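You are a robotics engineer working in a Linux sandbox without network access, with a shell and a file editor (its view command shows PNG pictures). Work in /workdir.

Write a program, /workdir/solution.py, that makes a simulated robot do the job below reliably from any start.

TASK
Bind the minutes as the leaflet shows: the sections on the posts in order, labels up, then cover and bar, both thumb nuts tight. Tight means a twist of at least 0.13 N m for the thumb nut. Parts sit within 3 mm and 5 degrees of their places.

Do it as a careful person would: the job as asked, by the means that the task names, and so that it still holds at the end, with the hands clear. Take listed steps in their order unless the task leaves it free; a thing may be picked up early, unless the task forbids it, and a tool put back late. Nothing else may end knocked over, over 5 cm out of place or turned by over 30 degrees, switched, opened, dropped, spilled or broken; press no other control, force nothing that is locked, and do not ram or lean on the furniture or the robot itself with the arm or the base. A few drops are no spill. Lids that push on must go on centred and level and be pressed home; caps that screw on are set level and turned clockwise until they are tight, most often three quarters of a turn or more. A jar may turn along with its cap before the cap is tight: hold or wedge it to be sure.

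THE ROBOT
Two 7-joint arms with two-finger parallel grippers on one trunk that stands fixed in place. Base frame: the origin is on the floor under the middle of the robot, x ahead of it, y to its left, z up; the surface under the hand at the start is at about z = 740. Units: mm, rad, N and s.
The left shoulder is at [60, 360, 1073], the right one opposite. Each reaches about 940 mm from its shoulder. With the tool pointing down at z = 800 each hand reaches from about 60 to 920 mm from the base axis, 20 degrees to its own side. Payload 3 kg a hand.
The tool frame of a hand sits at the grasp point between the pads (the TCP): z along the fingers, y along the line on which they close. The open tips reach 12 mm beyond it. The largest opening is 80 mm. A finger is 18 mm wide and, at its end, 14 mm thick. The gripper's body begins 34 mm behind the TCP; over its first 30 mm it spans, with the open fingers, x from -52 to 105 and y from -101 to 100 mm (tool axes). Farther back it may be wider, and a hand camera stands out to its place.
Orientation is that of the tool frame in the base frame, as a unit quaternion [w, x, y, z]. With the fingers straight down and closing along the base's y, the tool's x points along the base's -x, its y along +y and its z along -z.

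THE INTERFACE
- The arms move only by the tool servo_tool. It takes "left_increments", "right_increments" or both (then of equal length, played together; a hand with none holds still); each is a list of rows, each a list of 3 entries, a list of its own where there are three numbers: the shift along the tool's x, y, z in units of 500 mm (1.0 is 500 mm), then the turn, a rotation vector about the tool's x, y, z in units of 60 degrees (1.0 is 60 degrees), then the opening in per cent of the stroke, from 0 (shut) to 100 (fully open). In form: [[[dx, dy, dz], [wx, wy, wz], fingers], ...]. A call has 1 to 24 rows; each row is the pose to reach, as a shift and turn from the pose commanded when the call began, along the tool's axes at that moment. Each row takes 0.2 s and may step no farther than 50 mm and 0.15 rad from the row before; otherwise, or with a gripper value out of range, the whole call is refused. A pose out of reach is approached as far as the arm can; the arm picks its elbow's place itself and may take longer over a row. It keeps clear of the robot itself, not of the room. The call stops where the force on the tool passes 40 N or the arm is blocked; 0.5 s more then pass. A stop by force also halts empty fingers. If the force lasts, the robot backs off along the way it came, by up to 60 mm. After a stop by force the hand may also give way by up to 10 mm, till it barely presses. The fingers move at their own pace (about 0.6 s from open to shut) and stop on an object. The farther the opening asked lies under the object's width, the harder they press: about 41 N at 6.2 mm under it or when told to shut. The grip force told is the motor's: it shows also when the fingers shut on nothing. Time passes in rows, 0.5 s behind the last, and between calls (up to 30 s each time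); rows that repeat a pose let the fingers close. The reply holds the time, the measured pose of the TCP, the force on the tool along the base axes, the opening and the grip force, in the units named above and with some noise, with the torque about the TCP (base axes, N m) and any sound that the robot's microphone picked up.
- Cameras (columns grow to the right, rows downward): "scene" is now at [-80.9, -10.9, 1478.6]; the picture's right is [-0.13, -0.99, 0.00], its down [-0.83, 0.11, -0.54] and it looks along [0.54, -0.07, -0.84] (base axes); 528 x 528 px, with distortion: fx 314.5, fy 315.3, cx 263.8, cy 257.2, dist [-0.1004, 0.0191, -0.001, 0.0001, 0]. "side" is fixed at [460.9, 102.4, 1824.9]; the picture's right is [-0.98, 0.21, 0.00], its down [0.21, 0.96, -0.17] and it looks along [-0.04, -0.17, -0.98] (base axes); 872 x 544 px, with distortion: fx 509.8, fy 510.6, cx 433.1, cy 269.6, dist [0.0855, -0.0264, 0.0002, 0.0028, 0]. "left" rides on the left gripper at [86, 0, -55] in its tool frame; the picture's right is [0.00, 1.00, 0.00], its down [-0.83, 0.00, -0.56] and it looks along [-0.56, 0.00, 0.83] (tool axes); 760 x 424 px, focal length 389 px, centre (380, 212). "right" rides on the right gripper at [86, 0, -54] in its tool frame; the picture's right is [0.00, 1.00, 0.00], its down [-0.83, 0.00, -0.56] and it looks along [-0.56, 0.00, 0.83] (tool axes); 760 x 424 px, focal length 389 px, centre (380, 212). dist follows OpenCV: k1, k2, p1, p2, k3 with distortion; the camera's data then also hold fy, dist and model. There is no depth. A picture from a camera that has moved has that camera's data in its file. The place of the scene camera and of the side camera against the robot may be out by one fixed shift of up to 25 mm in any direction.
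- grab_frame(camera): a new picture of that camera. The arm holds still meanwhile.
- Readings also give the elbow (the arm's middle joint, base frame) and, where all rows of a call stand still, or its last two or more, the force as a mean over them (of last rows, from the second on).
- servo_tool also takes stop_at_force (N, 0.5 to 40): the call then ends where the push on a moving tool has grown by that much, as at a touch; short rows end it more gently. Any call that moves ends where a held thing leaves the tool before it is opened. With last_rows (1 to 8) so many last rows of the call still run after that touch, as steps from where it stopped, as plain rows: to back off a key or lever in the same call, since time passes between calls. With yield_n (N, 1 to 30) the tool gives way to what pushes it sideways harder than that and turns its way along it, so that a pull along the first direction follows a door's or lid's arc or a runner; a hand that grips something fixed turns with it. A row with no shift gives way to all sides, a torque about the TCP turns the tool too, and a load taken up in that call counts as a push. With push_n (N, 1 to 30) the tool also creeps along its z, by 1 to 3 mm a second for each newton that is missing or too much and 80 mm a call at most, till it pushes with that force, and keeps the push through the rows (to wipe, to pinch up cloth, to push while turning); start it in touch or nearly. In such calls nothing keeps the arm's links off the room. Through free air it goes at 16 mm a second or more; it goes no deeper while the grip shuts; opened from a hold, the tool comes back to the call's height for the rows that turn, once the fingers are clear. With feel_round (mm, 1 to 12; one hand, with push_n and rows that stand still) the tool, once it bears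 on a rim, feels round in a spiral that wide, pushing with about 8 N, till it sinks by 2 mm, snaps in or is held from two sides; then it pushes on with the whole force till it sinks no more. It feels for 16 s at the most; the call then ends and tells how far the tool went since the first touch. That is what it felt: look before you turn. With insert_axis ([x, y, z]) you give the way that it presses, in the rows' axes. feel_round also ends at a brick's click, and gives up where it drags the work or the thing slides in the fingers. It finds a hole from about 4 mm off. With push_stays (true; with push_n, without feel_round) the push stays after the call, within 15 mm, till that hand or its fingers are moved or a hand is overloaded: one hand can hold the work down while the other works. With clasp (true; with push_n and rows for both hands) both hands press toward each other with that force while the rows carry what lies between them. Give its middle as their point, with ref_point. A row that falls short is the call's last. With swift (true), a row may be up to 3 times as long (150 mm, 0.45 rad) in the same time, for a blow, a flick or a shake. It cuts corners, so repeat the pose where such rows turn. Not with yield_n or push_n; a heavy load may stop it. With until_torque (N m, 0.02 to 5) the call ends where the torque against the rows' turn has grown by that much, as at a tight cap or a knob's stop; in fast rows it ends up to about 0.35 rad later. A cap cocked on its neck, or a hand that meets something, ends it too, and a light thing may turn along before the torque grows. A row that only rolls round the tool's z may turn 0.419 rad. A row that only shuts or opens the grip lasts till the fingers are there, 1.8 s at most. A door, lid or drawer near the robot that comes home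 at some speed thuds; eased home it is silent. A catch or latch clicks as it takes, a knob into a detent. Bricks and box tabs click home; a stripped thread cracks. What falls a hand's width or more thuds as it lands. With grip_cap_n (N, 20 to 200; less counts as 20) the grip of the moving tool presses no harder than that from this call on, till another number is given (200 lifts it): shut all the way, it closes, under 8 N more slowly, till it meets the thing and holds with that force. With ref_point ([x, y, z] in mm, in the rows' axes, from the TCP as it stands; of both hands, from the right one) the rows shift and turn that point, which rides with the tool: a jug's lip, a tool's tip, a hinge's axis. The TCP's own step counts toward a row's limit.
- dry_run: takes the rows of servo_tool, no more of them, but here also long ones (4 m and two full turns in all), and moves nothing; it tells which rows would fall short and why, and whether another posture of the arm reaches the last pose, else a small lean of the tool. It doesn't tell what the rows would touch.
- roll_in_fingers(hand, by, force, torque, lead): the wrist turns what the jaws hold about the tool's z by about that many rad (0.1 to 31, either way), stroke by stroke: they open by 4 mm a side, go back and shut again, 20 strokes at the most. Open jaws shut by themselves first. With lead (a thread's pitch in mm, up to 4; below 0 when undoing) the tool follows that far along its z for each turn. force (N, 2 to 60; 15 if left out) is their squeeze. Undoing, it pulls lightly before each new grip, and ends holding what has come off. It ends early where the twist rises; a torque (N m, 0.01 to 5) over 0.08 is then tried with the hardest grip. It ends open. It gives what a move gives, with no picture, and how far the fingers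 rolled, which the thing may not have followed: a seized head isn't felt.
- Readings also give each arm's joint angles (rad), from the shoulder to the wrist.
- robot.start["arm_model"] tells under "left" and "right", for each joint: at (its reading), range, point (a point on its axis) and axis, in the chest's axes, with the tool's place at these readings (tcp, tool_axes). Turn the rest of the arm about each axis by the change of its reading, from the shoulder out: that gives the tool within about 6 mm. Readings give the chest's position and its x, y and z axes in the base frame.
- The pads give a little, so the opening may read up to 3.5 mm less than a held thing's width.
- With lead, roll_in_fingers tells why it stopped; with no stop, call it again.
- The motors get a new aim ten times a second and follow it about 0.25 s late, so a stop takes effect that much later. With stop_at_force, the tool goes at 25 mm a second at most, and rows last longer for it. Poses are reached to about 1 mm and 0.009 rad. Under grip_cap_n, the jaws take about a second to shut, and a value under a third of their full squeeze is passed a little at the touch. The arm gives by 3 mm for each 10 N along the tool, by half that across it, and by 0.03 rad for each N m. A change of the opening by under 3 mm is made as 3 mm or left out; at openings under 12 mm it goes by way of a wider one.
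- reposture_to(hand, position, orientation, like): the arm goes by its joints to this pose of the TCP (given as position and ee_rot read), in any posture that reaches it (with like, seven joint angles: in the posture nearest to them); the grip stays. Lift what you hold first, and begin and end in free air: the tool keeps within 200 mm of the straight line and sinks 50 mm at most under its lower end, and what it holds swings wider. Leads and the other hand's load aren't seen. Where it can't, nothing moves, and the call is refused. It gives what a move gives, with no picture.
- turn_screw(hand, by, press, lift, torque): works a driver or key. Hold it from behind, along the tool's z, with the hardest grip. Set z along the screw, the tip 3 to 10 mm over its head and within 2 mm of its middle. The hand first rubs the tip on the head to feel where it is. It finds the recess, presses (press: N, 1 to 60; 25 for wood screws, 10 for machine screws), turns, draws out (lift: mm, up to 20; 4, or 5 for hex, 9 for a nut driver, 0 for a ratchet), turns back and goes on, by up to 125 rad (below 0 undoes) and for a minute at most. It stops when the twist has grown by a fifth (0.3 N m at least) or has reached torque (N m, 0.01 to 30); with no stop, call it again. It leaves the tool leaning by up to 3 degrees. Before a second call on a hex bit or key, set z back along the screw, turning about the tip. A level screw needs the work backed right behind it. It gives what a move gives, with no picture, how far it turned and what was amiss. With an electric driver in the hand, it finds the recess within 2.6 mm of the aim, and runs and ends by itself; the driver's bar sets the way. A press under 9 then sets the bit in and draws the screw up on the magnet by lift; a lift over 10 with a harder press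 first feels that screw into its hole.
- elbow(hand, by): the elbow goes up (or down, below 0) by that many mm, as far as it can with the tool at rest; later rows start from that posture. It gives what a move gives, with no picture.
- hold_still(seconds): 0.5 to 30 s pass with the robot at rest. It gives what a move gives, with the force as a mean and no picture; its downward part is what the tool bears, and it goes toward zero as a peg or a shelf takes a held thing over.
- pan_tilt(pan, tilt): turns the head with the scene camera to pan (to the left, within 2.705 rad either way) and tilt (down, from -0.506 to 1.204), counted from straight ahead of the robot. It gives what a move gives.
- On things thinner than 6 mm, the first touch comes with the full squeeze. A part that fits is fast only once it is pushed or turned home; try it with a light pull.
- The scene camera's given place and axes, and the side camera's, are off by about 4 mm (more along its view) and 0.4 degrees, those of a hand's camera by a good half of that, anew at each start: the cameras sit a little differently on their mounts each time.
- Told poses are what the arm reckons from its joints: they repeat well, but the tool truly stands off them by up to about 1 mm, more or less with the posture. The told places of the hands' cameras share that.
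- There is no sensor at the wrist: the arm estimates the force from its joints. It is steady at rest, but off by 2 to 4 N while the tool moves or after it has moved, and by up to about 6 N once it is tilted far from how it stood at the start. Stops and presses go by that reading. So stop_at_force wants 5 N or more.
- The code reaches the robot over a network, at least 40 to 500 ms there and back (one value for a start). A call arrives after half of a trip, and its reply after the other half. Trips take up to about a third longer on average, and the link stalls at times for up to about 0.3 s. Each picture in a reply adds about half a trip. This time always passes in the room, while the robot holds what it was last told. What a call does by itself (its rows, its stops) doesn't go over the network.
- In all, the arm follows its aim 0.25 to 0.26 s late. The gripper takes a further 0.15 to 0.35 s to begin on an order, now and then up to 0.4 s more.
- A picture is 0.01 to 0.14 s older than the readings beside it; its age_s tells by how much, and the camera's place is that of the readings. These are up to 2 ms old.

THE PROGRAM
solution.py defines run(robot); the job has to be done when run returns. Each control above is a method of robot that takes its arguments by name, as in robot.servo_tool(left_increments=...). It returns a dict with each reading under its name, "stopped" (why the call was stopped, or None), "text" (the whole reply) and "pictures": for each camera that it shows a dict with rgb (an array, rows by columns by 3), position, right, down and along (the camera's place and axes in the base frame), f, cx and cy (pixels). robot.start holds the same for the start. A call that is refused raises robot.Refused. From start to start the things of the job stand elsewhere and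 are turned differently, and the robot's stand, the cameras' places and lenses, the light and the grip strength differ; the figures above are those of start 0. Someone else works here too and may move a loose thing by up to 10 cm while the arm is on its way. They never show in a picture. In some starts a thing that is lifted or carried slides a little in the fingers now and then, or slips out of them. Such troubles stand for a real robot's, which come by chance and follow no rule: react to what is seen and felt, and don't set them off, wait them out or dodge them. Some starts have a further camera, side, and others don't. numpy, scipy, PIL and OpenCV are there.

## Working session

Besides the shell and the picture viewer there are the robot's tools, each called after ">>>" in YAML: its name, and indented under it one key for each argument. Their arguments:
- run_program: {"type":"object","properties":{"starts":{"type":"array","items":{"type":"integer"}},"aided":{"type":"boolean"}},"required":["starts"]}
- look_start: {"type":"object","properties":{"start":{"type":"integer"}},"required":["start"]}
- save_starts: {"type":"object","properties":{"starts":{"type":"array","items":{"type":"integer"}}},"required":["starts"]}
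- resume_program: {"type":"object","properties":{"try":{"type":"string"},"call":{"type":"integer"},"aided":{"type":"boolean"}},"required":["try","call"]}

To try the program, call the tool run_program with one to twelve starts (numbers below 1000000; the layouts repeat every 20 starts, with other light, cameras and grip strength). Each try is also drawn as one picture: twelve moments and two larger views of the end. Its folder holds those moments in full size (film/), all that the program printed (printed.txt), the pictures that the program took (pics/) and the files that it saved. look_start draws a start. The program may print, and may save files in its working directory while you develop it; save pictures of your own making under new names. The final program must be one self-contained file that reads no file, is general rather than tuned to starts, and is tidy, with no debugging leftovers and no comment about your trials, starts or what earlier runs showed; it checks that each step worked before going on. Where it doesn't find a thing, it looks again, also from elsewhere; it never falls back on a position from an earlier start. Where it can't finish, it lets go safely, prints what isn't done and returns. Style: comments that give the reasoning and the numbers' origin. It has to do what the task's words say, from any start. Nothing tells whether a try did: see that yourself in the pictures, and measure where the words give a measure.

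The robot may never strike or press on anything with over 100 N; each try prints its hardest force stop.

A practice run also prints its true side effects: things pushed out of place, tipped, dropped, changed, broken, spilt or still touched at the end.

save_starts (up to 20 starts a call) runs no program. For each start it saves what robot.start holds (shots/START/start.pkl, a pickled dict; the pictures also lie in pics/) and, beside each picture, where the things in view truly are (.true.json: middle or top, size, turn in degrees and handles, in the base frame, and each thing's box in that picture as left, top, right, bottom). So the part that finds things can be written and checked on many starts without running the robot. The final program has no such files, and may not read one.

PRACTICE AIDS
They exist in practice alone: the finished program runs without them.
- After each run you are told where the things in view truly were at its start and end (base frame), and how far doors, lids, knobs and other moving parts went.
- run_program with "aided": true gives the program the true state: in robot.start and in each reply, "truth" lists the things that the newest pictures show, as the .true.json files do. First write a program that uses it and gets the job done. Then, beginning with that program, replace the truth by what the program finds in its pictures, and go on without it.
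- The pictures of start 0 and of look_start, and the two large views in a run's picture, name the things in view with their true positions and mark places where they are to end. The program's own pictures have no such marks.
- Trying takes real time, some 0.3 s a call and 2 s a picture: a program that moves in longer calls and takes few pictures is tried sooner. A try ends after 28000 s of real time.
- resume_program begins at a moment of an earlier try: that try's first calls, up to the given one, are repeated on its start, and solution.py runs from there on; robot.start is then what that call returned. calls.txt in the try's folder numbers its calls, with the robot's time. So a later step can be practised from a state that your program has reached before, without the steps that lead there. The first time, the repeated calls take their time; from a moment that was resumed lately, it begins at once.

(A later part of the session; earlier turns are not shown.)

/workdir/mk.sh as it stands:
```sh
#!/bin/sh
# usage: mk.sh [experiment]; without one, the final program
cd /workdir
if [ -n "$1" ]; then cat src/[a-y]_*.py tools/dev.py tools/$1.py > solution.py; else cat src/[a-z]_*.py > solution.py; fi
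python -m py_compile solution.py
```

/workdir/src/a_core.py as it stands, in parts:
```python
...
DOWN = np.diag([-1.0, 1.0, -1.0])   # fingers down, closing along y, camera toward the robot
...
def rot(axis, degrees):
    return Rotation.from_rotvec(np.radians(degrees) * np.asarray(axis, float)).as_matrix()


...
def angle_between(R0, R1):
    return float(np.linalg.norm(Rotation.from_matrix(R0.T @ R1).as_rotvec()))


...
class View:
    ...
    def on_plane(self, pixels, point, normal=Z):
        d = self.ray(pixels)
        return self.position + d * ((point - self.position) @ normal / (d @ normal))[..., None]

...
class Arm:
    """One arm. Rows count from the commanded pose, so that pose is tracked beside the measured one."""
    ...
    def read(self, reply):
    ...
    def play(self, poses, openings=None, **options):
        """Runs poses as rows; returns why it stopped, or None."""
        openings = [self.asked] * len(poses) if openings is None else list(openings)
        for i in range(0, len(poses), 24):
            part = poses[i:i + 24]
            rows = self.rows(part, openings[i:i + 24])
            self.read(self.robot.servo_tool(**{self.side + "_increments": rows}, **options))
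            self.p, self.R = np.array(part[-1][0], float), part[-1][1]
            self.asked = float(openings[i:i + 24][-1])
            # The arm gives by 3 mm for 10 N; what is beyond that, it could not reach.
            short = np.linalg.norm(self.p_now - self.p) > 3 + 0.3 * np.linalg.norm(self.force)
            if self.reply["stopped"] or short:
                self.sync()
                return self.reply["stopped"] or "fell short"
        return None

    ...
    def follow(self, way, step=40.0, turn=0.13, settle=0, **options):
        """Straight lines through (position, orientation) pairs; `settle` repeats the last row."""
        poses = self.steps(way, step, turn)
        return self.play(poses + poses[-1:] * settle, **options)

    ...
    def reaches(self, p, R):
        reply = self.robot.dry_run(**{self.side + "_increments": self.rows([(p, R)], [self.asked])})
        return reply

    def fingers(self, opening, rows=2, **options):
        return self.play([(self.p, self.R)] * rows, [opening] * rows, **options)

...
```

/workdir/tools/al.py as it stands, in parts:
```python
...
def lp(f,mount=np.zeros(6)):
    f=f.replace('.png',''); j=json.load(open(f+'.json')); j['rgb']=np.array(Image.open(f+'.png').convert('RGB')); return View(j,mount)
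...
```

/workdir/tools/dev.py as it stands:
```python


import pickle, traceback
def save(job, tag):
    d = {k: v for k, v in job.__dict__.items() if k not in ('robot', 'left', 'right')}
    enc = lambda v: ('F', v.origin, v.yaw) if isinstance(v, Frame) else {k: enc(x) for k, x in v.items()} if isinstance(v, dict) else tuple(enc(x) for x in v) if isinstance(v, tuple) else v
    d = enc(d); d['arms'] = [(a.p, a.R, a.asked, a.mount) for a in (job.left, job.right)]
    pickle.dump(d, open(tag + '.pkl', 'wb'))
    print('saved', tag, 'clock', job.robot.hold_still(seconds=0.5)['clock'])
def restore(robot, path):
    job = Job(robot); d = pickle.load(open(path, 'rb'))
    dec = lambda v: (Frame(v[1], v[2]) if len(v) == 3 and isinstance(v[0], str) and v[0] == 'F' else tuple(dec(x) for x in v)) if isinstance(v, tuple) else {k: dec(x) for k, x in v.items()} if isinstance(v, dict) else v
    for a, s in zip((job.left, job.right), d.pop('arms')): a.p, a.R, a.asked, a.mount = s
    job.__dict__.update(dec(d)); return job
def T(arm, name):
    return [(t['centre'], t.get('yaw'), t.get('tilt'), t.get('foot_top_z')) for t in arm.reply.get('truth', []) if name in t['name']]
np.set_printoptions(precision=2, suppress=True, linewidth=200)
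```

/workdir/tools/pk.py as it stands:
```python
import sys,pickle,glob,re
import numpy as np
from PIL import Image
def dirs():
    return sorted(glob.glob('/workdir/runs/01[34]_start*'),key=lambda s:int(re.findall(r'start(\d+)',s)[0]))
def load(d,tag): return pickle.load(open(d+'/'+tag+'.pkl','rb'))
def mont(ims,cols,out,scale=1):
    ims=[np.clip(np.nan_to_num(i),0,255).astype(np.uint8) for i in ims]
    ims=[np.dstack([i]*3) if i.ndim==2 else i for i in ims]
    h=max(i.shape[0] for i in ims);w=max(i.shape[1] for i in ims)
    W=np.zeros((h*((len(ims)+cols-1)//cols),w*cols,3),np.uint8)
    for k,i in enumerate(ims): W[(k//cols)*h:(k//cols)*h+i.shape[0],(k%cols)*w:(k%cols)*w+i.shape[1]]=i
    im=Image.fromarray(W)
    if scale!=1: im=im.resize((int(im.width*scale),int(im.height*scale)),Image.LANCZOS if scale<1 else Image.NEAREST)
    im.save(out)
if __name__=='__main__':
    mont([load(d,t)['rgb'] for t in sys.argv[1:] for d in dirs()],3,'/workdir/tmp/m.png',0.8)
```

```bash
cd /workdir; ls runs | tail -8; for r in 018 019 020 021; do echo "== $r"; ls runs/${r}_start0 | head -20; tail -c 1800 runs/${r}_start0/printed.txt; done; tail -12 runs/018_start0/calls.txt
```

```text
014_start8
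015_start0
016_start0
017_start0
018_start0
019_start0
020_start0
021_start0
== 018
calls.txt
film
film.png
overpost.pkl
pics
printed.txt
solution.py
, 0.586, -3.395]
left_elbow: [289.2, 372.9, 1306.1]
right_position: [420.0, -430.2, 1119.8]
right_ee_rot: [0.001, -0.002, 1.0, -0.001]
right_force: [0.3, 1.1, 1.0]
right_mean force: [0.42, 1.06, 0.92]
right_moment: [-0.2, -0.13, 0.12]
right_opening: 79.6
right_grasp_force: 0.1
right_joint angles: [-0.042, -0.607, -0.129, 2.52, -0.08, 1.223, -0.124]
right_elbow: [-52.9, -366.0, 1379.0]
chest position: [-0.1, -0.1, 1072.9]
chest axes: [[1.0, 0.0, 0.0], [0.0, 1.0, 0.0], [0.0, 0.0, 1.0]]
head pan, tilt: [-0.131, 1.0]
fingers rolled: 15.708
strokes: 6 [-2.09  3.07  5.2 ] [([381.0, 35.0, 797.0], 81.0, 0, [790.0, 804.0]), ([319.0, 235.0, 756.0], 61.0, 0, [749.0, 763.0])] [([422.0, -26.0, 774.0], -89.0, 0, [749.0, 799.0])]
clock: 531.1
left_position: [381.1, 36.0, 805.3]
left_ee_rot: [0.009, 0.848, 0.529, -0.001]
left_force: [-1.2, -0.3, 0.6]
left_mean force: [-1.2, -0.37, 0.68]
left_moment: [0.11, 0.09, -0.18]
left_opening: 36.8
left_grasp_force: 0.1
left_joint angles: [0.147, 0.358, 0.55, 2.515, -0.543, 0.349, -0.848]
left_elbow: [229.1, 292.0, 1344.0]
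right_position: [420.0, -430.2, 1119.8]
right_ee_rot: [0.001, -0.002, 1.0, -0.001]
right_force: [0.5, -0.4, 0.1]
right_mean force: [0.48, -0.47, 0.18]
right_moment: [-0.09, -0.03, 0.1]
right_opening: 79.6
right_grasp_force: 0.0
right_joint angles: [-0.042, -0.607, -0.129, 2.52, -0.08, 1.223, -0.124]
right_elbow: [-52.9, -366.0, 1379.0]
chest position: [-0.1, -0.1, 1072.9]
chest axes: [[1.0, 0.0, 0.0], [0.0, 1.0, 0.0], [0.0, 0.0, 1.0]]
head pan, tilt: [-0.131, 1.0]
fingers rolled: 3.403
strokes: 4
stopped: the twist at the wrist rose to the torque asked for [-2.29  2.27  4.8 ] [([381.0, 36.0, 796.0], -100.0, 0, [789.0, 803.0]), ([319.0, 235.0, 756.0], 61.0, 0, [749.0, 763.0])] [([422.0, -26.0, 774.0], -89.0, 0, [749.0, 799.0])]
== 019
calls.txt
film
film.png
pics
printed.txt
solution.py
22.5 [0.16, 0.09, -0.2] 40.4 ([381.0, 36.0, 796.0], -100.0, 0, [789.0, 803.0])
-5 -4.9 -0.25 -95.0 -89.0 None []
-10 -10.0 -0.12 -90.0 -89.0 None []
-15 -14.9 -0.2 -86.0 -89.0 None []
-20 -19.9 -0.16 -80.0 -89.0 None []
-30 -29.9 -0.1 -71.0 -89.0 None []
-60 -60.0 0.07 -41.0 -89.0 None []
-100 -100.0 0.01 -1.0 -89.0 None []
-90 -90.3 0.05 -11.0 -89.0 None []
-80 -80.2 0.12 -21.0 -89.0 None []
-70 -70.4 0.09 -31.0 -89.0 None []
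-60 -60.4 0.12 -41.0 -89.0 None []
-50 -50.2 -0.02 -51.0 -89.0 None []
-40 -40.3 0.15 -61.0 -89.0 None []
-30 -30.1 0.13 -71.0 -89.0 None []
-25 -25.4 0.2 -75.0 -89.0 None []
-20 -20.5 0.07 -80.0 -89.0 None []
-15 -15.5 0.21 -85.0 -89.0 None []
-10 -10.4 0.05 -90.0 -89.0 None []
-5 -5.5 -0.02 -95.0 -89.0 None []
0 -0.3 0.06 -100.0 -89.0 None []
5 4.6 0.2 -105.0 -89.0 None []
10 9.8 0.26 -110.0 -89.0 None []
15 14.6 0.21 -115.0 -89.0 None []
20 19.4 0.21 -120.0 -90.0 None []
25 24.5 0.31 -125.0 -90.0 None []
30 29.5 0.32 -130.0 -90.0 None []
40 39.7 -0.04 -140.0 -90.0 None []
50 49.5 0.24 -150.0 -90.0 None []
60 59.6 0.16 -159.0 -90.0 None []
80 79.3 0.21 -178.0 -90.0 None []
== 020
calls.txt
film
film.png
pics
printed.txt
solution.py
) None ["left joints allow a turn about the tool's z of: [4.887, -2.269]"]
-80 0.003+-0.008 -21.0 [790.0, 804.0] ([422.0, -26.0, 774.0], -89.0) None ["left joints allow a turn about the tool's z of: [4.538, -2.618]"]
-50 -0.124+-0.009 -51.0 [789.0, 803.0] ([422.0, -26.0, 774.0], -89.0) None ["left joints allow a turn about the tool's z of: [4.014, -3.142]"]
-25 0.247+-0.010 -75.0 [789.0, 803.0] ([422.0, -26.0, 774.0], -89.0) None ["left joints allow a turn about the tool's z of: [3.665, -3.665]"]
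0 0.083+-0.012 -100.0 [789.0, 803.0] ([422.0, -26.0, 774.0], -89.0) None ["left joints allow a turn about the tool's z of: [3.142, -4.014]"]
20 0.122+-0.010 -120.0 [789.0, 803.0] ([422.0, -26.0, 774.0], -89.0) None ["left joints allow a turn about the tool's z of: [2.793, -4.363]"]
40 0.110+-0.009 -140.0 [789.0, 803.0] ([422.0, -26.0, 774.0], -90.0) None ["left joints allow a turn about the tool's z of: [2.443, -4.712]"]
60 0.178+-0.011 -159.0 [789.0, 803.0] ([422.0, -26.0, 774.0], -90.0) None ["left joints allow a turn about the tool's z of: [2.094, -5.061]"]
80 0.323+-0.043 -178.0 [789.0, 803.0] ([422.0, -26.0, 774.0], -90.0) None ["left joints allow a turn about the tool's z of: [1.745, -5.411]"]
100 0.198+-0.020 -178.0 [789.0, 803.0] ([422.0, -26.0, 774.0], -90.0) None ["left joints allow a turn about the tool's z of: [1.396, -5.76]"]
120 0.207+-0.032 -178.0 [789.0, 803.0] ([421.0, -26.0, 774.0], -90.0) None ["left joints allow a turn about the tool's z of: [1.047, -6.109]"]
140 0.233+-0.033 -179.0 [789.0, 803.0] ([421.0, -26.0, 774.0], -90.0) None ["left joints allow a turn about the tool's z of: [0.698, -6.283]"]
160 0.150+-0.015 -179.0 [789.0, 803.0] ([421.0, -26.0, 774.0], -90.0) None ["left joints allow a turn about the tool's z of: [0.349, -6.283]"]
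open 0.126+-0.005
== 021
calls.txt
film
film.png
pics
printed.txt
solution.py
(-1.0, 0, [790.0, 804.0])
23.0 2.3 5.0 23.7 [(-1.0, 0.09), (-2.0, 0.04), (-3.0, -0.13), (-4.0, 0.02), (-4.0, -0.13)] ([422.0, -26.0, 774.0], -89.0)
22.0 8.4 8.3 23.7 [(-4.0, -0.05), (-4.0, -0.03), (-4.0, -0.01), (-4.0, -0.01), (-4.0, -0.01)] ([422.0, -26.0, 774.0], -89.0)
21.0 16.3 16.0 23.5 [(-4.0, -0.01), (-4.0, -0.01), (-4.0, -0.01), (-4.0, -0.01), (-4.0, -0.01)] ([422.0, -26.0, 774.0], -89.0)
19.5 23.9 23.8 23.3 [(-4.0, 0.0), (-4.0, 0.0), (-4.0, 0.0), (-4.0, 0.0), (-4.0, 0.0)] ([422.0, -26.0, 774.0], -89.0)
0 40.8 40.9 23.1 [(-4.0, 0.01), (-4.0, 0.01), (-4.0, 0.01), (-4.0, 0.01), (-4.0, 0.0)] ([422.0, -26.0, 774.0], -89.0)
37 [-0.13 -0.13 -0.13 -0.13 -0.13 -0.13 -0.13 -0.13 -0.13 -0.12 -0.13 -0.13 -0.13 -0.13 -0.14 -0.13 -0.13 -0.13 -0.13 -0.13 -0.13 -0.13 -0.13 -0.13 -0.13 -0.13 -0.12 -0.13] -0.12964285714285714 -4.0 ([422.0, -26.0, 774.0], -89.0) head pan, tilt: [-0.131, 1.0]
0 [-0.2  -0.2  -0.2  -0.2  -0.21 -0.2  -0.2  -0.2  -0.2  -0.21 -0.21 -0.2  -0.21 -0.21 -0.21 -0.21 -0.21 -0.21 -0.22 -0.21 -0.21 -0.21 -0.21 -0.21 -0.21 -0.21 -0.21 -0.21] -0.20714285714285713 -4.0 ([423.0, -26.0, 774.0], -90.0) head pan, tilt: [-0.131, 1.0]
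[-0.21, -0.21, -0.21, -0.21, -0.21, -0.21, -0.21, -0.22]
-0.2
222 359.3 s servo_tool
223 361.1 s servo_tool
224 361.1 s grab_frame
225 362.2 s hold_still
226 364.8 s servo_tool
227 364.8 s grab_frame
228 430.4 s roll_in_fingers
229 430.4 s grab_frame
230 493.8 s roll_in_fingers
231 493.9 s grab_frame
232 531.1 s roll_in_fingers
233 531.2 s grab_frame
```

```bash
cd /workdir; python - <<'E'
import re
s=open('src/a_core.py').read()
s=s.replace("""            # The arm gives by 3 mm for 10 N; what is beyond that, it could not reach.
            short = np.linalg.norm(self.p_now - self.p) > 3 + 0.3 * np.linalg.norm(self.force)
""","""            # The arm gives by 3 mm for 10 N; what is beyond that, it could not reach.
            short = (np.linalg.norm(self.p_now - self.p) > 3 + 0.3 * np.linalg.norm(self.force)
                     or angle_between(self.R_now, self.R) > 0.08)
""")
open('src/a_core.py','w').write(s)
E
cat > tools/x4.py <<'E'
def run(robot):
    L = Arm(robot, 'left'); L.asked = 37.
    R0 = L.R.copy(); p = L.p.copy(); cur = [0.0]
    def turn(a, **o):
        n = int(abs(a - cur[0]) // 90) + 1
        way = [(p, R0 @ rot(Z, b)) for b in np.linspace(cur[0], a, n + 1)[1:]]; cur[0] = a
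        s = L.follow(way, turn=0.13, **o)
        if s: print('stop', a, s)
    L.fingers(0, 4); turn(-100); L.fingers(37, 3); print(T(L, 'nut')[0][1:])
    for w in (23.0, 22.0, 21.0, 19.5, 0):
        turn(-100); L.fingers(w, 5); g = L.reply['left_grasp_force']; o = []
        for a in (-50, 0, 50, 100, 130):
            turn(a); o.append((T(L, 'nut')[0][1], L.reply['left_moment'][2]))
        print(w, g, L.reply['left_grasp_force'], L.opening, o, T(L, 'back')[0][:2])
        L.fingers(37, 3)
    for w in (37, 0, 37, 21):
        turn(-100); L.fingers(w, 5); m = []
        for a in range(-90, 130, 6):
            turn(a); m.append(L.reply['left_moment'][2])
        print(w, L.reply['left_grasp_force'], np.std(m).round(3), np.mean(m).round(3), T(L, 'nut')[0][1], T(L, 'back')[0][:2], L.reply['text'].split('\n')[-1])
        L.fingers(37, 3)
    print(L.reply['truth'][-3:])
E
./mk.sh x4
```

```text
(no output)
```

>>> resume_program:
  try: "runs/018_start0"
  call: 233
  aided: true

```text
start 0: the program ran to its end; ended at 791 s after 211 calls; force stops 0; side effects: none; picture: runs/022_start0/film.png
truly, at the start (base frame, mm): orange section middle [408.0, -268.0, 829.0], turned 41.0 degrees; purple section middle [408.0, -385.0, 829.0], turned 40.0 degrees; blue section middle [408.0, -190.0, 829.0], turned 40.0 degrees; green section middle [408.0, -307.0, 829.0], turned 39.0 degrees; yellow section middle [408.0, -229.0, 829.0], turned 38.0 degrees; red section middle [408.0, -346.0, 829.0], turned 38.0 degrees; binder cover middle [408.0, -424.0, 825.0], turned -52.0 degrees; clamp bar middle [418.0, 160.0, 763.0], turned -90.0 degrees; thumb nut middle [484.0, 328.0, 756.0], turned 1.0 degrees; thumb nut middle [319.0, 235.0,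 756.0], turned 61.0 degrees; binder back middle [423.0, -30.0, 774.0], turned -90.0 degrees; binder leaflet middle [715.0, -41.0, 873.0], turned -79.0 degrees; binding board middle [388.0, -50.0, 764.0], turned -90.0 degrees; white lead middle [494.0, -640.0, 743.0]; white plug middle [585.0, -604.0, 747.0], turned -90.0 degrees; white plug middle [585.0, -676.0, 747.0], turned -90.0 degrees
truly, at the end (base frame, mm): orange section middle [422.0, -32.0, 755.0], turned -90.0 degrees; purple section middle [421.0, -32.0, 760.0], turned -90.0 degrees; blue section middle [421.0, -32.0, 765.0], turned -90.0 degrees; green section middle [421.0, -32.0, 770.0], turned -90.0 degrees; yellow section middle [421.0, -32.0, 775.0], turned -90.0 degrees; red section middle [421.0, -32.0, 780.0], turned -90.0 degrees; binder cover middle [421.0, -27.0, 784.0], turned -90.0 degrees; clamp bar middle [422.0, 35.0, 787.0], turned -90.0 degrees; thumb nut middle [382.0, 36.0, 796.0], turned -179.0 degrees; thumb nut middle [319.0, 235.0, 756.0], turned 61.0 degrees; binder back middle [421.0, -26.0, 774.0], turned -91.0 degrees; binding board middle [388.0, -50.0, 764.0], turned -90.0 degrees; binder leaflet middle [715.0, -41.0, 873.0], turned -79.0 degrees; white lead middle [494.0, -640.0, 743.0]; white plug middle [585.0, -604.0, 747.0], turned -90.0 degrees
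(-1.0, 0, [790.0, 804.0])
23.0 2.3 5.0 23.7 [(-1.0, 0.09), (-2.0, 0.04), (-3.0, -0.13), (-4.0, 0.02), (-4.0, -0.13)] ([422.0, -26.0, 774.0], -89.0)
22.0 5.5 10.1 23.3 [(-19.0, 0.1), (-35.0, 0.08), (-36.0, -0.01), (-37.0, -0.11), (-43.0, 0.06)] ([422.0, -26.0, 774.0], -89.0)
21.0 15.6 14.5 23.1 [(-79.0, 0.34), (-97.0, 0.21), (-106.0, 0.14), (-111.0, 0.22), (-115.0, -0.1)] ([422.0, -26.0, 774.0], -90.0)
19.5 23.4 24.3 23.1 [(-159.0, 0.05), (-178.0, 0.03), (-178.0, 0.24), (-178.0, -0.04), (-178.0, 0.23)] ([422.0, -26.0, 774.0], -90.0)
0 40.7 41.1 22.9 [(-178.0, 0.25), (-178.0, 0.44), (-178.0, 0.35), (-178.0, 0.26), (-178.0, 0.23)] ([422.0, -26.0, 774.0], -90.0)
37 0.0 0.094 0.032 -178.0 ([422.0, -26.0, 774.0], -90.0) head pan, tilt: [-0.131, 1.0]
0 41.3 0.129 0.253 -179.0 ([422.0, -26.0, 774.0], -90.0) head pan, tilt: [-0.131, 1.0]
37 0.1 0.078 0.076 -179.0 ([422.0, -26.0, 774.0], -90.0) head pan, tilt: [-0.131, 1.0]
21 13.8 0.113 0.085 -179.0 ([421.0, -26.0, 774.0], -91.0) head pan, tilt: [-0.131, 1.0]
[{'name': 'binder leaflet', 'centre': [715.0, -41.0, 873.0], 'size': [420.0, 193.0, 265.0], 'yaw': -79.0, 'tilt': 0, 'foot_top_z': [740.0, 1005.0]}, {'name': 'white lead', 'centre': [494.0, -640.0, 743.0], 'corners': [[467.0, -698.0, 742.0], [553.0, -676.0, 747.0], [553.0, -604.0, 747.0], [471.0, -578.0, 742.0]], 'top_z': 747.0}, {'name': 'white plug', 'centre': [585.0, -604.0, 747.0], 'size': [15.0, 15.0, 69.0], 'yaw': -90.0, 'tilt': 90, 'foot_top_z': [740.0, 755.0]}]
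```

```bash
cd /workdir; ls runs/018_start0/pics runs/017_start0/pics | grep png; cat tools/mont.py tools/al.py; python tools/mont.py tmp/m.png 2 1.0 $(ls runs/018_start0/pics/*left.png | tail -8)
```

```text
225_left.png
227_left.png
230_left.png
235_left.png
238_left.png
240_left.png
243_left.png
246_left.png
248_left.png
253_left.png
255_left.png
260_left.png
264_left.png
267_left.png
270_left.png
273_left.png
276_left.png
import sys
from PIL import Image
import numpy as np
# usage: mont.py out cols gain files...
out,cols,gain=sys.argv[1],int(sys.argv[2]),float(sys.argv[3]); fs=sys.argv[4:]
ims=[Image.open(f).convert('RGB') for f in fs]
w=max(i.width for i in ims);h=max(i.height for i in ims)
W=Image.new('RGB',(w*cols,h*((len(ims)+cols-1)//cols)))
for k,i in enumerate(ims):
    a=np.array(i)
    a=(255*(a/255.)**(1/gain)).astype(np.uint8)
    W.paste(Image.fromarray(a),((k%cols)*w,(k//cols)*h))
W.save(out)
import sys,glob; sys.path.insert(0,'/workdir/tools')
from pk import *
for _f in sorted(glob.glob('/workdir/src/[a-y]_*.py')): exec(compile(open(_f).read(),_f,'exec'))
np.set_printoptions(precision=2,suppress=True,linewidth=200)
import json
from PIL import Image
def lp(f,mount=np.zeros(6)):
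    f=f.replace('.png',''); j=json.load(open(f+'.json')); j['rgb']=np.array(Image.open(f+'.png').convert('RGB')); return View(j,mount)
def overlay(v,uv,pts,half=(20,25),k=6):
    u,w=np.round(uv).astype(int)
    im=cv2.resize(np.pad(v.rgb,((80,80),(80,80),(0,0)))[w+80-half[1]:w+80+half[1],u+80-half[0]:u+80+half[0]],None,fx=k,fy=k,interpolation=cv2.INTER_NEAREST)
    for q in pts: cv2.circle(im,tuple(np.round((q-[u-half[0],w-half[1]]+.5)*k).astype(int).tolist()),1,(0,255,255),-1)
    return im
def tipline(v,top,uv):
    body=np.vstack([circle(top,POST_TOP_R),circle(top-POST_CHAMFER*Z,POST_R),circle(top-8*Z,POST_R)])
    return outline(v,body,40)[0]+uv-v.project(top)
```

View /workdir/tmp/m.png

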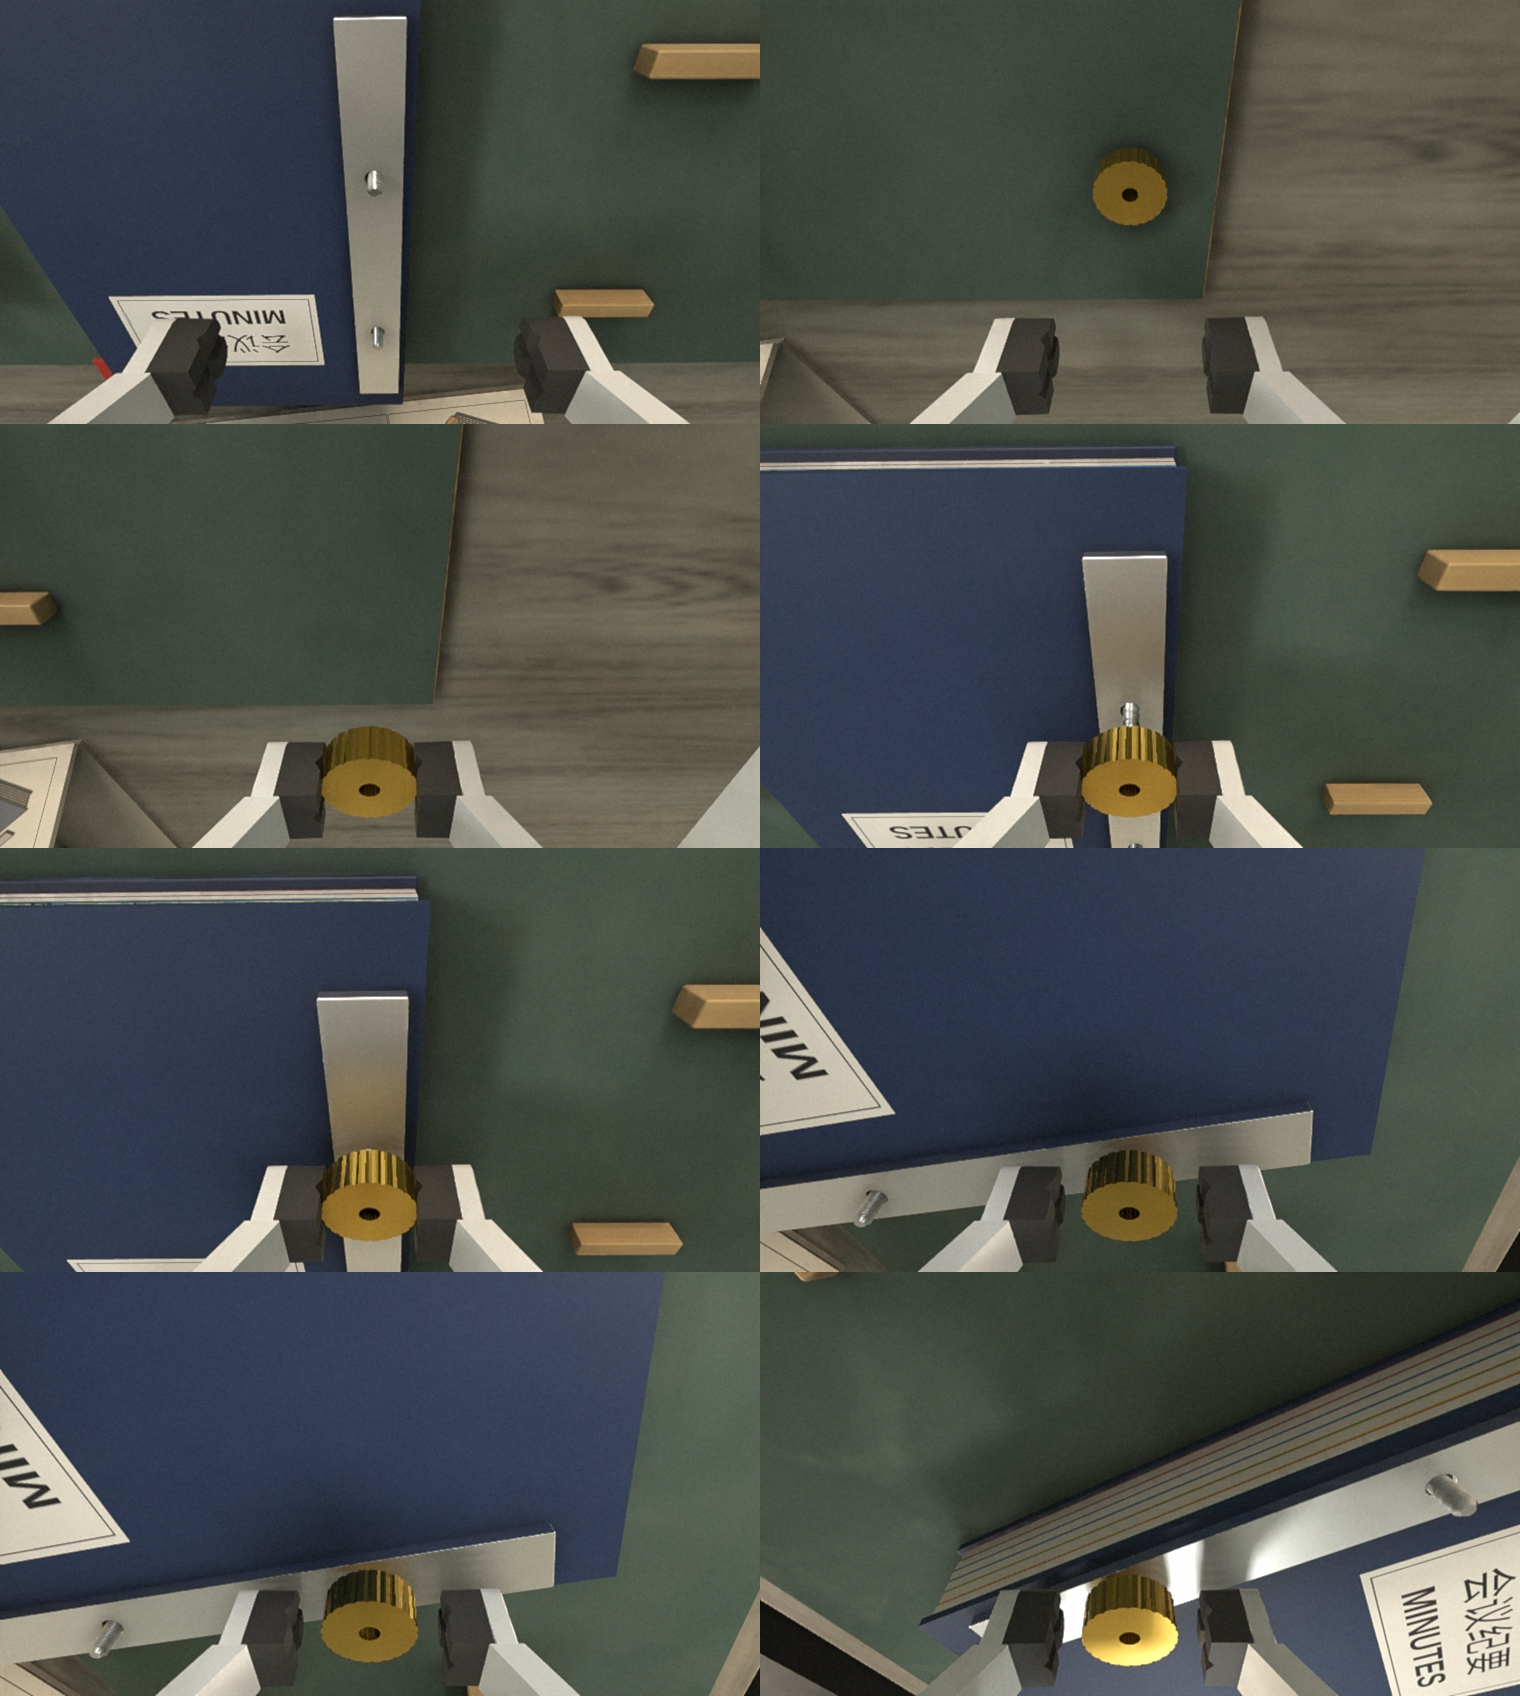

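```bash
cd /workdir; cat runs/016_start0/printed.txt | cut -c1-150; cat tools/summ.py; cat tools/pk.py; ls shots/0 shots/0/pics
```

```text
calibration [  2.54   1.05  -2.66   0.     0.    -0.   423.24  31.49 799.03   0.38] 1.1
['orange', 'purple', 'blue', 'green', 'yellow', 'red']
nuts [array([484.94, 328.61, 763.03]), array([320.18, 234.5 , 763.03])]
rack [[0.0, 0.0], [-0.0, -39.0], [2.0, -77.0], [2.0, -116.0], [2.0, -156.0], [2.0, -194.0]] [ 4.  1.  8. 14. 10. 18.] (np.float64(-20.0), np.float64(5
posts [ 0.4 -0.8  0.3] 0.35 0.71
saved prepared clock 44.6
--- orange
edge [ 0.  -0.5  0. ] 0.76
grip 4.8 [-0.3  1.1  0.8]
holes [-3.5 -4.2 15.5] [-3.5 -2.2 -1.5] 0.63 0.63 [ 2.2 -2.2 -1.2]
holes [1.1 1.4 4. ] [ 1.1  0.4 -0. ] -0.15 0.63 [ 3.  -1.5 -1.3]
holes [0.1 1.6 3.7] [ 0.1  0.6 -0.3] -0.2 0.64 [ 3.5 -1.2 -1.3]
holes [-0.2 -1.5 -3. ] [-0.2  0.3 -0.1] -0.25 0.63 [ 1.6  1.4 -0.1]
posts [-0.5 -0.4 -0.4] -0.16 0.66
saved orange clock 83.8
--- purple
edge [0. 0. 0.] 0.78
grip 4.8 [-0.4  1.1  0.4]
holes [-2.4 -4.5 15. ] [-2.4 -2.5 -2. ] 0.73 0.59 [ 2.3 -0.4 -1.5]
holes [1.  0.7 4.3] [ 1.  -0.3  0.3] -0.17 0.6 [ 2.2 -1.2 -1.5]
holes [-0.5 -1.  -2.9] [-0.5  0.8  0. ] -0.22 0.59 [1.6 0.6 0.6]
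posts [0.  1.2 0.2] 0.24 0.66
saved purple clock 122.0
--- blue
edge [-0.   0.5  0. ] 0.78
grip 4.8 [0.1 0.  0.1]
holes [-3.3 -3.8 15. ] [-3.3 -1.8 -2. ] 0.49 0.54 [ 1.1 -1.1 -1. ]
holes [-0.1  1.5  4.3] [-0.1  0.5  0.3] 0.05 0.53 [ 2.2 -1.  -1.2]
holes [-0.2 -0.4 -2.7] [-0.2  1.4  0.2] 0.04 0.64 [ 1.6  1.7 -0.7]
posts [0.1 0.2 0.5] -0.59 0.57
saved blue clock 158.7
--- green
edge [0. 0. 0.] 0.78
grip 4.8 [ 0.7  1.2 -0.7]
holes [-3.1 -4.  15.6] [-3.1 -2.  -1.4] 0.77 0.55 [ 3.1 -1.2 -1.7]
holes [0.6 0.5 3.7] [ 0.6 -0.5 -0.3] 0.11 0.54 [ 1.7 -1.3 -1. ]
holes [-0.6 -0.4 -2.8] [-0.6  1.4  0.1] 0.17 0.58 [1.9 1.8 1.3]
posts [0.4 0.  2.3] -2.47 0.59
posts [-0.2 -0.3 -0.1] 0.02 0.66
saved green clock 197.0
--- yellow
edge [-0.   0.5  0. ] 0.77
grip 4.8 [-0.4 -1.1  0.5]
holes [-4.1 -4.6 14.7] [-4.1 -2.6 -2.3] 0.75 0.54 [ 2.8 -1.  -0.9]
holes [0.2 1.5 4.9] [0.2 0.5 0.9] -0.33 0.63 [ 1.5 -2.2 -0.2]
holes [ 0.1 -0.7 -3.2] [ 0.1  1.1 -0.3] 0.2 0.69 [2.  1.8 0.8]
posts [0.1 0.2 0.4] 0.21 0.56
saved yellow clock 231.8
--- red
edge [0. 0. 0.] 0.76
grip 4.8 [-0.2  0.4  1.6]
holes [-2.1 -4.9 14.5] [-2.1 -2.9 -2.5] 0.64 0.55 [ 1.7 -1.1 -0.2]
holes [0.1 1.4 4.8] [0.1 0.4 0.8] -0.05 0.53 [ 1.6  0.  -1.9]
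holes [ 0.  -0.5 -2.9] [ 0.   1.3 -0. ] -0.15 0.56 [ 2.5  3.9 -2. ]
posts [-0.2  0.   0.1] -0.0 0.67
saved red clock 267.7
--- navy
edge [-0.   0.5  0. ] 0.65
grip 2.7 [0.8 2.2 1.6]
holes [-1.2 -4.3 15.5] [-1.2 -2.3 -1.5] 0.55 0.58 [ 1.2 -1.5 -0.5]
holes [0.  0.6 3.6] [ 0.  -0.4 -0.4] -0.27 0.58 [ 3.2 -0.9 -0.8]
holes [ 0.1 -0.7 -3.1] [ 0.1  1.1 -0.2] -0.01 0.65 [3.1 2.4 0.1]
posts [0.1 0.1 0.1] 0.12 0.69
saved navy clock 304.0
import json,glob,pickle
for i in range(20):
    th={}
    for f in glob.glob(f'shots/{i}/pics/*.true.json'):
        for t in json.load(open(f))['things']:
            th[(t['name'],tuple(t['centre']))]=t
    s=pickle.load(open(f'shots/{i}/start.pkl','rb'))
    print('==',i,s['left_position'],s['right_position'],s['head pan, tilt'],s['chest position'])
    secs=sorted([(k[1][1],k[0].split()[0][:3],k[1][0],k[1][2]) for k in th if 'section' in k[0] or 'cover' in k[0]])
    print('  ',' '.join(f'{b}({c:.0f},{a:.0f})' for a,b,c,d in secs), secs[0][3])
    print('  ',' '.join(f"{k[0].split()[-1]}{tuple(int(x) for x in k[1])}y{t.get('yaw')}" for k,t in sorted(th.items()) if k[0] in('clamp bar','thumb nut','binder back','binder leaflet','binding board')))
    print('   other:',sorted(set(k[0] for k in th if not('section' in k[0] or 'bind' in k[0] or k[0] in('clamp bar','thumb nut')))))
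import sys,pickle,glob,re
import numpy as np
from PIL import Image
def dirs():
    return sorted(glob.glob('/workdir/runs/01[34]_start*'),key=lambda s:int(re.findall(r'start(\d+)',s)[0]))
def load(d,tag): return pickle.load(open(d+'/'+tag+'.pkl','rb'))
def mont(ims,cols,out,scale=1):
    ims=[np.clip(np.nan_to_num(i),0,255).astype(np.uint8) for i in ims]
    ims=[np.dstack([i]*3) if i.ndim==2 else i for i in ims]
    h=max(i.shape[0] for i in ims);w=max(i.shape[1] for i in ims)
    W=np.zeros((h*((len(ims)+cols-1)//cols),w*cols,3),np.uint8)
    for k,i in enumerate(ims): W[(k//cols)*h:(k//cols)*h+i.shape[0],(k%cols)*w:(k%cols)*w+i.shape[1]]=i
    im=Image.fromarray(W)
    if scale!=1: im=im.resize((int(im.width*scale),int(im.height*scale)),Image.LANCZOS if scale<1 else Image.NEAREST)
    im.save(out)
if __name__=='__main__':
    mont([load(d,t)['rgb'] for t in sys.argv[1:] for d in dirs()],3,'/workdir/tmp/m.png',0.8)
shots/0:
pics
start.pkl

shots/0/pics:
000_left.json
000_left.png
000_left.true.json
000_right.json
000_right.png
000_right.true.json
000_scene.json
000_scene.png
000_scene.true.json
000_side.json
000_side.png
000_side.true.json
```

```bash
cd /workdir; cat > tools/t10.py <<'E'
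import json,glob,numpy as np
for s in range(20):
    T={}
    nuts=[]
    for f in glob.glob(f'shots/{s}/pics/*.true.json'):
        j=json.load(open(f)); j=j if isinstance(j,list) else j.get('things',j)
        for t in j:
            if 'centre' not in t: continue
            if t['name']=='thumb nut':
                if not any(np.allclose(t['centre'],n) for n in nuts): nuts.append(t['centre'])
            else: T[t['name']]=t
    b=np.array(T['binding board']['centre'][:2]); post=b+[35,82]
    print(s,'board',b,'back',np.array(T['binder back']['centre'][:2])-b,T['binder back']['yaw'],'bar',np.array(T['clamp bar']['centre'][:2])-b if 'clamp bar' in T else None,'nuts(home)',[tuple((np.array(n[:2])-post).tolist()) for n in nuts], 'leaf',np.array(T['binder leaflet']['centre'][:2])-b,T['binder leaflet']['yaw'], sorted(set(T)-{'binding board','binder back','clamp bar','binder leaflet','binder cover'}-{c+' section' for c in 'red orange yellow green blue purple'.split()}))
E
python tools/t10.py
cat > tools/t11.py <<'E'
import sys; sys.path.insert(0,'tools')
from al import *
v=lp('runs/018_start0/pics/225_left.png'); 
print(v.on_plane(np.array([[650,45],[650,75],[562,290],[562,312],[653,290],[653,312]]),np.array([0,0,761.])))
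E
python tools/t11.py; ls runs/018_start0/pics | head -30 | tr '\n' ' '
```

```text
0 board [388. -50.] back [35. 20.] -90.0 bar [ 30. 210.] nuts(home) [(61.0, 296.0), (-104.0, 203.0)] leaf [327.   9.] -79.0 ['white lead', 'white plug']
1 board [538.  50.] back [35. 20.] -90.0 bar [ 30. 210.] nuts(home) [(118.0, 118.0), (-138.0, 219.0)] leaf [283. -91.] -93.0 ['white lead', 'white plug']
253_left.json 253_left.png 255_left.json 255_left.png 260_left.json 260_left.png 264_left.json 264_left.png 267_left.json 267_left.png 270_left.json 270_left.png 273_left.json 273_left.png 276_left.json 276_left.png Traceback (most recent call last):
  File "/workdir/tools/t10.py", line 13, in <module>
    print(s,'board',b,'back',np.array(T['binder back']['centre'][:2])-b,T['binder back']['yaw'],'bar',np.array(T['clamp bar']['centre'][:2])-b if 'clamp bar' in T else None,'nuts(home)',[tuple((np.array(n[:2])-post).tolist()) for n in nuts], 'leaf',np.array(T['binder leaflet']['centre'][:2])-b,T['binder leaflet']['yaw'], sorted(set(T)-{'binding board','binder back','clamp bar','binder leaflet','binder cover'}-{c+' section' for c in 'red orange yellow green blue purple'.split()}))
                                                                                                                                                                                                                                                                  ~^^^^^^^^^^^^^^^^^^
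KeyError: 'binder leaflet'
Traceback (most recent call last):
  File "/workdir/tools/t11.py", line 3, in <module>
    v=lp('runs/018_start0/pics/225_left.png');
  File "/workdir/tools/al.py", line 8, in lp
    f=f.replace('.png',''); j=json.load(open(f+'.json')); j['rgb']=np.array(Image.open(f+'.png').convert('RGB')); return View(j,mount)
                                        ~~~~^^^^^^^^^^^
FileNotFoundError: [Errno 2] No such file or directory: 'runs/018_start0/pics/225_left.json'
```

```bash
cd /workdir; sed -i "s/, 'leaf',np.array(T\['binder leaflet'\].*$/, 'leaf',(np.array(T['binder leaflet']['centre'][:2])-b,T['binder leaflet']['yaw']) if 'binder leaflet' in T else None)/" tools/t10.py; python tools/t10.py; sed -i 's/225_left/253_left/' tools/t11.py; python tools/t11.py
```

```text
0 board [388. -50.] back [35. 20.] -90.0 bar [ 30. 210.] nuts(home) [(61.0, 296.0), (-104.0, 203.0)] leaf (array([327.,   9.]), -79.0)
1 board [538.  50.] back [35. 20.] -90.0 bar [ 30. 210.] nuts(home) [(118.0, 118.0), (-138.0, 219.0)] leaf (array([283., -91.]), -93.0)
2 board [538. -50.] back [35. 20.] -90.0 bar [ 30. 210.] nuts(home) [(-103.0, 269.0), (-107.0, 201.0)] leaf None
3 board [388.   0.] back [35. 20.] -90.0 bar [ 30. 210.] nuts(home) [(-128.0, 249.0), (-19.0, 67.0)] leaf (array([285.,   7.]), -93.0)
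4 board [488. -50.] back [35. 20.] -90.0 bar [ 30. 210.] nuts(home) [(112.0, 75.0), (-88.0, 46.0)] leaf None
5 board [538.  50.] back [35. 20.] -90.0 bar [ 30. 210.] nuts(home) [(16.0, 59.0), (-134.0, 31.0)] leaf (array([320., -52.]), -83.0)
6 board [ 438. -100.] back [35. 20.] -90.0 bar [ 30. 210.] nuts(home) [(100.0, 198.0), (84.0, 61.0)] leaf (array([303., 105.]), -92.0)
7 board [588. -50.] back [35. 20.] -90.0 bar [ 30. 210.] nuts(home) [(66.0, 241.0), (-17.0, 180.0)] leaf None
8 board [588.   0.] back [35. 20.] -90.0 bar [ 30. 210.] nuts(home) [(-62.0, 287.0), (85.0, 225.0)] leaf (array([322.,  56.]), -97.0)
9 board [588. -50.] back [35. 20.] -90.0 bar [ 30. 210.] nuts(home) [(90.0, 281.0), (75.0, 63.0)] leaf (array([293.,  36.]), -91.0)
10 board [388. 100.] back [35. 20.] -90.0 bar [ 30. 210.] nuts(home) [(-41.0, 305.0), (-5.0, 75.0)] leaf (array([280.,  67.]), -90.0)
11 board [438. 100.] back [35. 20.] -90.0 bar [ 30. 210.] nuts(home) [(87.0, 192.0), (-132.0, 211.0)] leaf (array([303.,  37.]), -91.0)
12 board [438. -50.] back [35. 20.] -90.0 bar [ 30. 210.] nuts(home) [(-136.0, 75.0), (-48.0, 317.0)] leaf (array([314.,  -1.]), -91.0)
13 board [488.   0.] back [35. 20.] -90.0 bar [ 30. 210.] nuts(home) [(42.0, 283.0), (-57.0, 277.0)] leaf (array([324., -15.]), -80.0)
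14 board [488.   0.] back [35. 20.] -90.0 bar [ 30. 210.] nuts(home) [(-23.0, 81.0), (-133.0, 136.0)] leaf (array([283., -19.]), -90.0)
15 board [588.  50.] back [35. 20.] -90.0 bar [ 30. 210.] nuts(home) [(-18.0, 210.0), (-98.0, 270.0)] leaf (array([318.,  80.]), -89.0)
16 board [438.   0.] back [35. 20.] -90.0 bar [ 30. 210.] nuts(home) [(-51.0, 297.0), (88.0, 264.0)] leaf (array([325.,  39.]), -83.0)
17 board [538.   0.] back [35. 20.] -90.0 bar [ 30. 210.] nuts(home) [(102.0, 243.0), (10.0, 171.0)] leaf (array([300.,  29.]), -96.0)
18 board [438. 100.] back [35. 20.] -90.0 bar [ 30. 210.] nuts(home) [(-21.0, 254.0), (65.0, 169.0)] leaf (array([303., -48.]), -94.0)
19 board [588.   0.] back [35. 20.] -90.0 bar [ 30. 210.] nuts(home) [(-4.0, 46.0), (-59.0, 184.0)] leaf None
[[346.56 125.36 761.  ]
 [356.61 129.35 761.  ]
 [464.86 126.89 761.  ]
 [481.53 131.37 761.  ]
 [464.71 173.8  761.  ]
 [481.37 180.48 761.  ]]
```

```bash
cd /workdir; grep -l dry_run runs/*/solution.py | head; grep -l dry_run runs/*/calls.txt; for f in $(grep -l dry_run runs/*/calls.txt | head -3); do d=$(dirname $f); echo == $d; grep -n -i -E "short|reach|posture" $d/printed.txt | cut -c1-400 | head -12; done
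```

```text
runs/015_start0/solution.py
runs/016_start0/solution.py
runs/017_start0/solution.py
runs/018_start0/solution.py
runs/019_start0/solution.py
runs/020_start0/solution.py
runs/021_start0/solution.py
runs/022_start0/solution.py
```

```bash
cd /workdir; cat > tools/x5.py <<'E'
def run(robot):
    L = Arm(robot, 'left')
    for p, R in (([295, 331, 765], DOWN), ([295, 331, 765], rot(Y, -15) @ DOWN), ([295, 331, 765], rot(Z, -90) @ DOWN), ([450, 200, 765], DOWN), ([450, 200, 765], rot(Z, -165) @ DOWN), ([1400, 0, 765], DOWN), ([320, 331, 765], DOWN), ([340, 331, 765], DOWN)):
        r = L.reaches(np.array(p, float), R)
        print(p, {k: v for k, v in r.items() if k != 'text'} , repr(r['text']))
E
./mk.sh x5
```

```text
(no output)
```

>>> run_program:
  starts: [3]

```text
start 3: the program ran to its end; ended at 2 s after 8 calls; force stops 0; side effects: none; picture: runs/023_start3/film.png
truly, at the start (base frame, mm): orange section middle [408.0, -218.0, 829.0], turned 44.0 degrees; purple section middle [408.0, -335.0, 829.0], turned 43.0 degrees; blue section middle [408.0, -140.0, 829.0], turned 43.0 degrees; green section middle [408.0, -257.0, 829.0], turned 42.0 degrees; yellow section middle [408.0, -179.0, 829.0], turned 41.0 degrees; red section middle [408.0, -296.0, 829.0], turned 40.0 degrees; binder cover middle [408.0, -374.0, 825.0], turned -57.0 degrees; clamp bar middle [418.0, 210.0, 763.0], turned -90.0 degrees; thumb nut middle [295.0, 331.0, 756.0], turned 95.0 degrees; thumb nut middle [404.0, 149.0, 756.0], turned -96.0 degrees; binder leaflet middle [673.0, 7.0, 873.0], turned -93.0 degrees; loudspeaker middle [713.0, -550.0, 816.0], turned -90.0 degrees; white plug middle [585.0, -554.0, 747.0], turned -90.0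 degrees; binder back middle [423.0, 20.0, 774.0], turned -90.0 degrees; binding board middle [388.0, 0.0, 764.0], turned -90.0 degrees; white lead middle [494.0, -590.0, 743.0]
truly, at the end (base frame, mm): orange section middle [408.0, -218.0, 829.0], turned 44.0 degrees; purple section middle [408.0, -335.0, 829.0], turned 43.0 degrees; blue section middle [408.0, -140.0, 829.0], turned 43.0 degrees; green section middle [408.0, -257.0, 829.0], turned 42.0 degrees; yellow section middle [408.0, -179.0, 829.0], turned 41.0 degrees; red section middle [408.0, -296.0, 829.0], turned 40.0 degrees; binder cover middle [408.0, -374.0, 825.0], turned -57.0 degrees; clamp bar middle [418.0, 210.0, 763.0], turned -90.0 degrees; thumb nut middle [295.0, 331.0, 756.0], turned 95.0 degrees; thumb nut middle [404.0, 149.0, 756.0], turned -96.0 degrees; binder leaflet middle [673.0, 7.0, 873.0], turned -93.0 degrees; loudspeaker middle [713.0, -550.0, 816.0], turned -90.0 degrees; white plug middle [585.0, -554.0, 747.0], turned -90.0 degrees; binder back middle [423.0, 20.0, 774.0], turned -90.0 degrees; binding board middle [388.0, 0.0, 764.0], turned -90.0 degrees; white lead middle [494.0, -590.0, 743.0]
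[295, 331, 765] {'stopped': None, 'every row is in reach': '', 'pictures': {}} 'every row is in reach'
[295, 331, 765] {'stopped': None, 'every row is in reach': '', 'pictures': {}} 'every row is in reach'
[295, 331, 765] {'stopped': None, 'every row is in reach': '', 'pictures': {}} 'every row is in reach'
[450, 200, 765] {'stopped': None, 'every row is in reach': '', 'pictures': {}} 'every row is in reach'
[450, 200, 765] {'stopped': None, 'every row is in reach': '', 'pictures': {}} 'every row is in reach'
[1400, 0, 765] {'stopped': None, 'left hand would fall short': 'row 1 (row 1: the arm is stretched; short by 658.0 mm and 0.0 rad; no clear posture reaches the last pose from here)', 'pictures': {}} 'left hand would fall short: row 1 (row 1: the arm is stretched; short by 658.0 mm and 0.0 rad; no clear posture reaches the last pose from here)'
[320, 331, 765] {'stopped': None, 'every row is in reach': '', 'pictures': {}} 'every row is in reach'
[340, 331, 765] {'stopped': None, 'every row is in reach': '', 'pictures': {}} 'every row is in reach'
```

```bash
cd /workdir; ls runs/016_start0/film | tr '\n' ' '; python -c "
from PIL import Image
im=Image.open('runs/016_start0/film.png'); print(im.size)"
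```

```text
00_0s.png 01_25s.png 02_47s.png 03_66s.png 04_83s.png 05_100s.png 06_129s.png 07_156s.png 08_184s.png 09_216s.png 10_272s.png 11_304s.png (1280, 1000)
```

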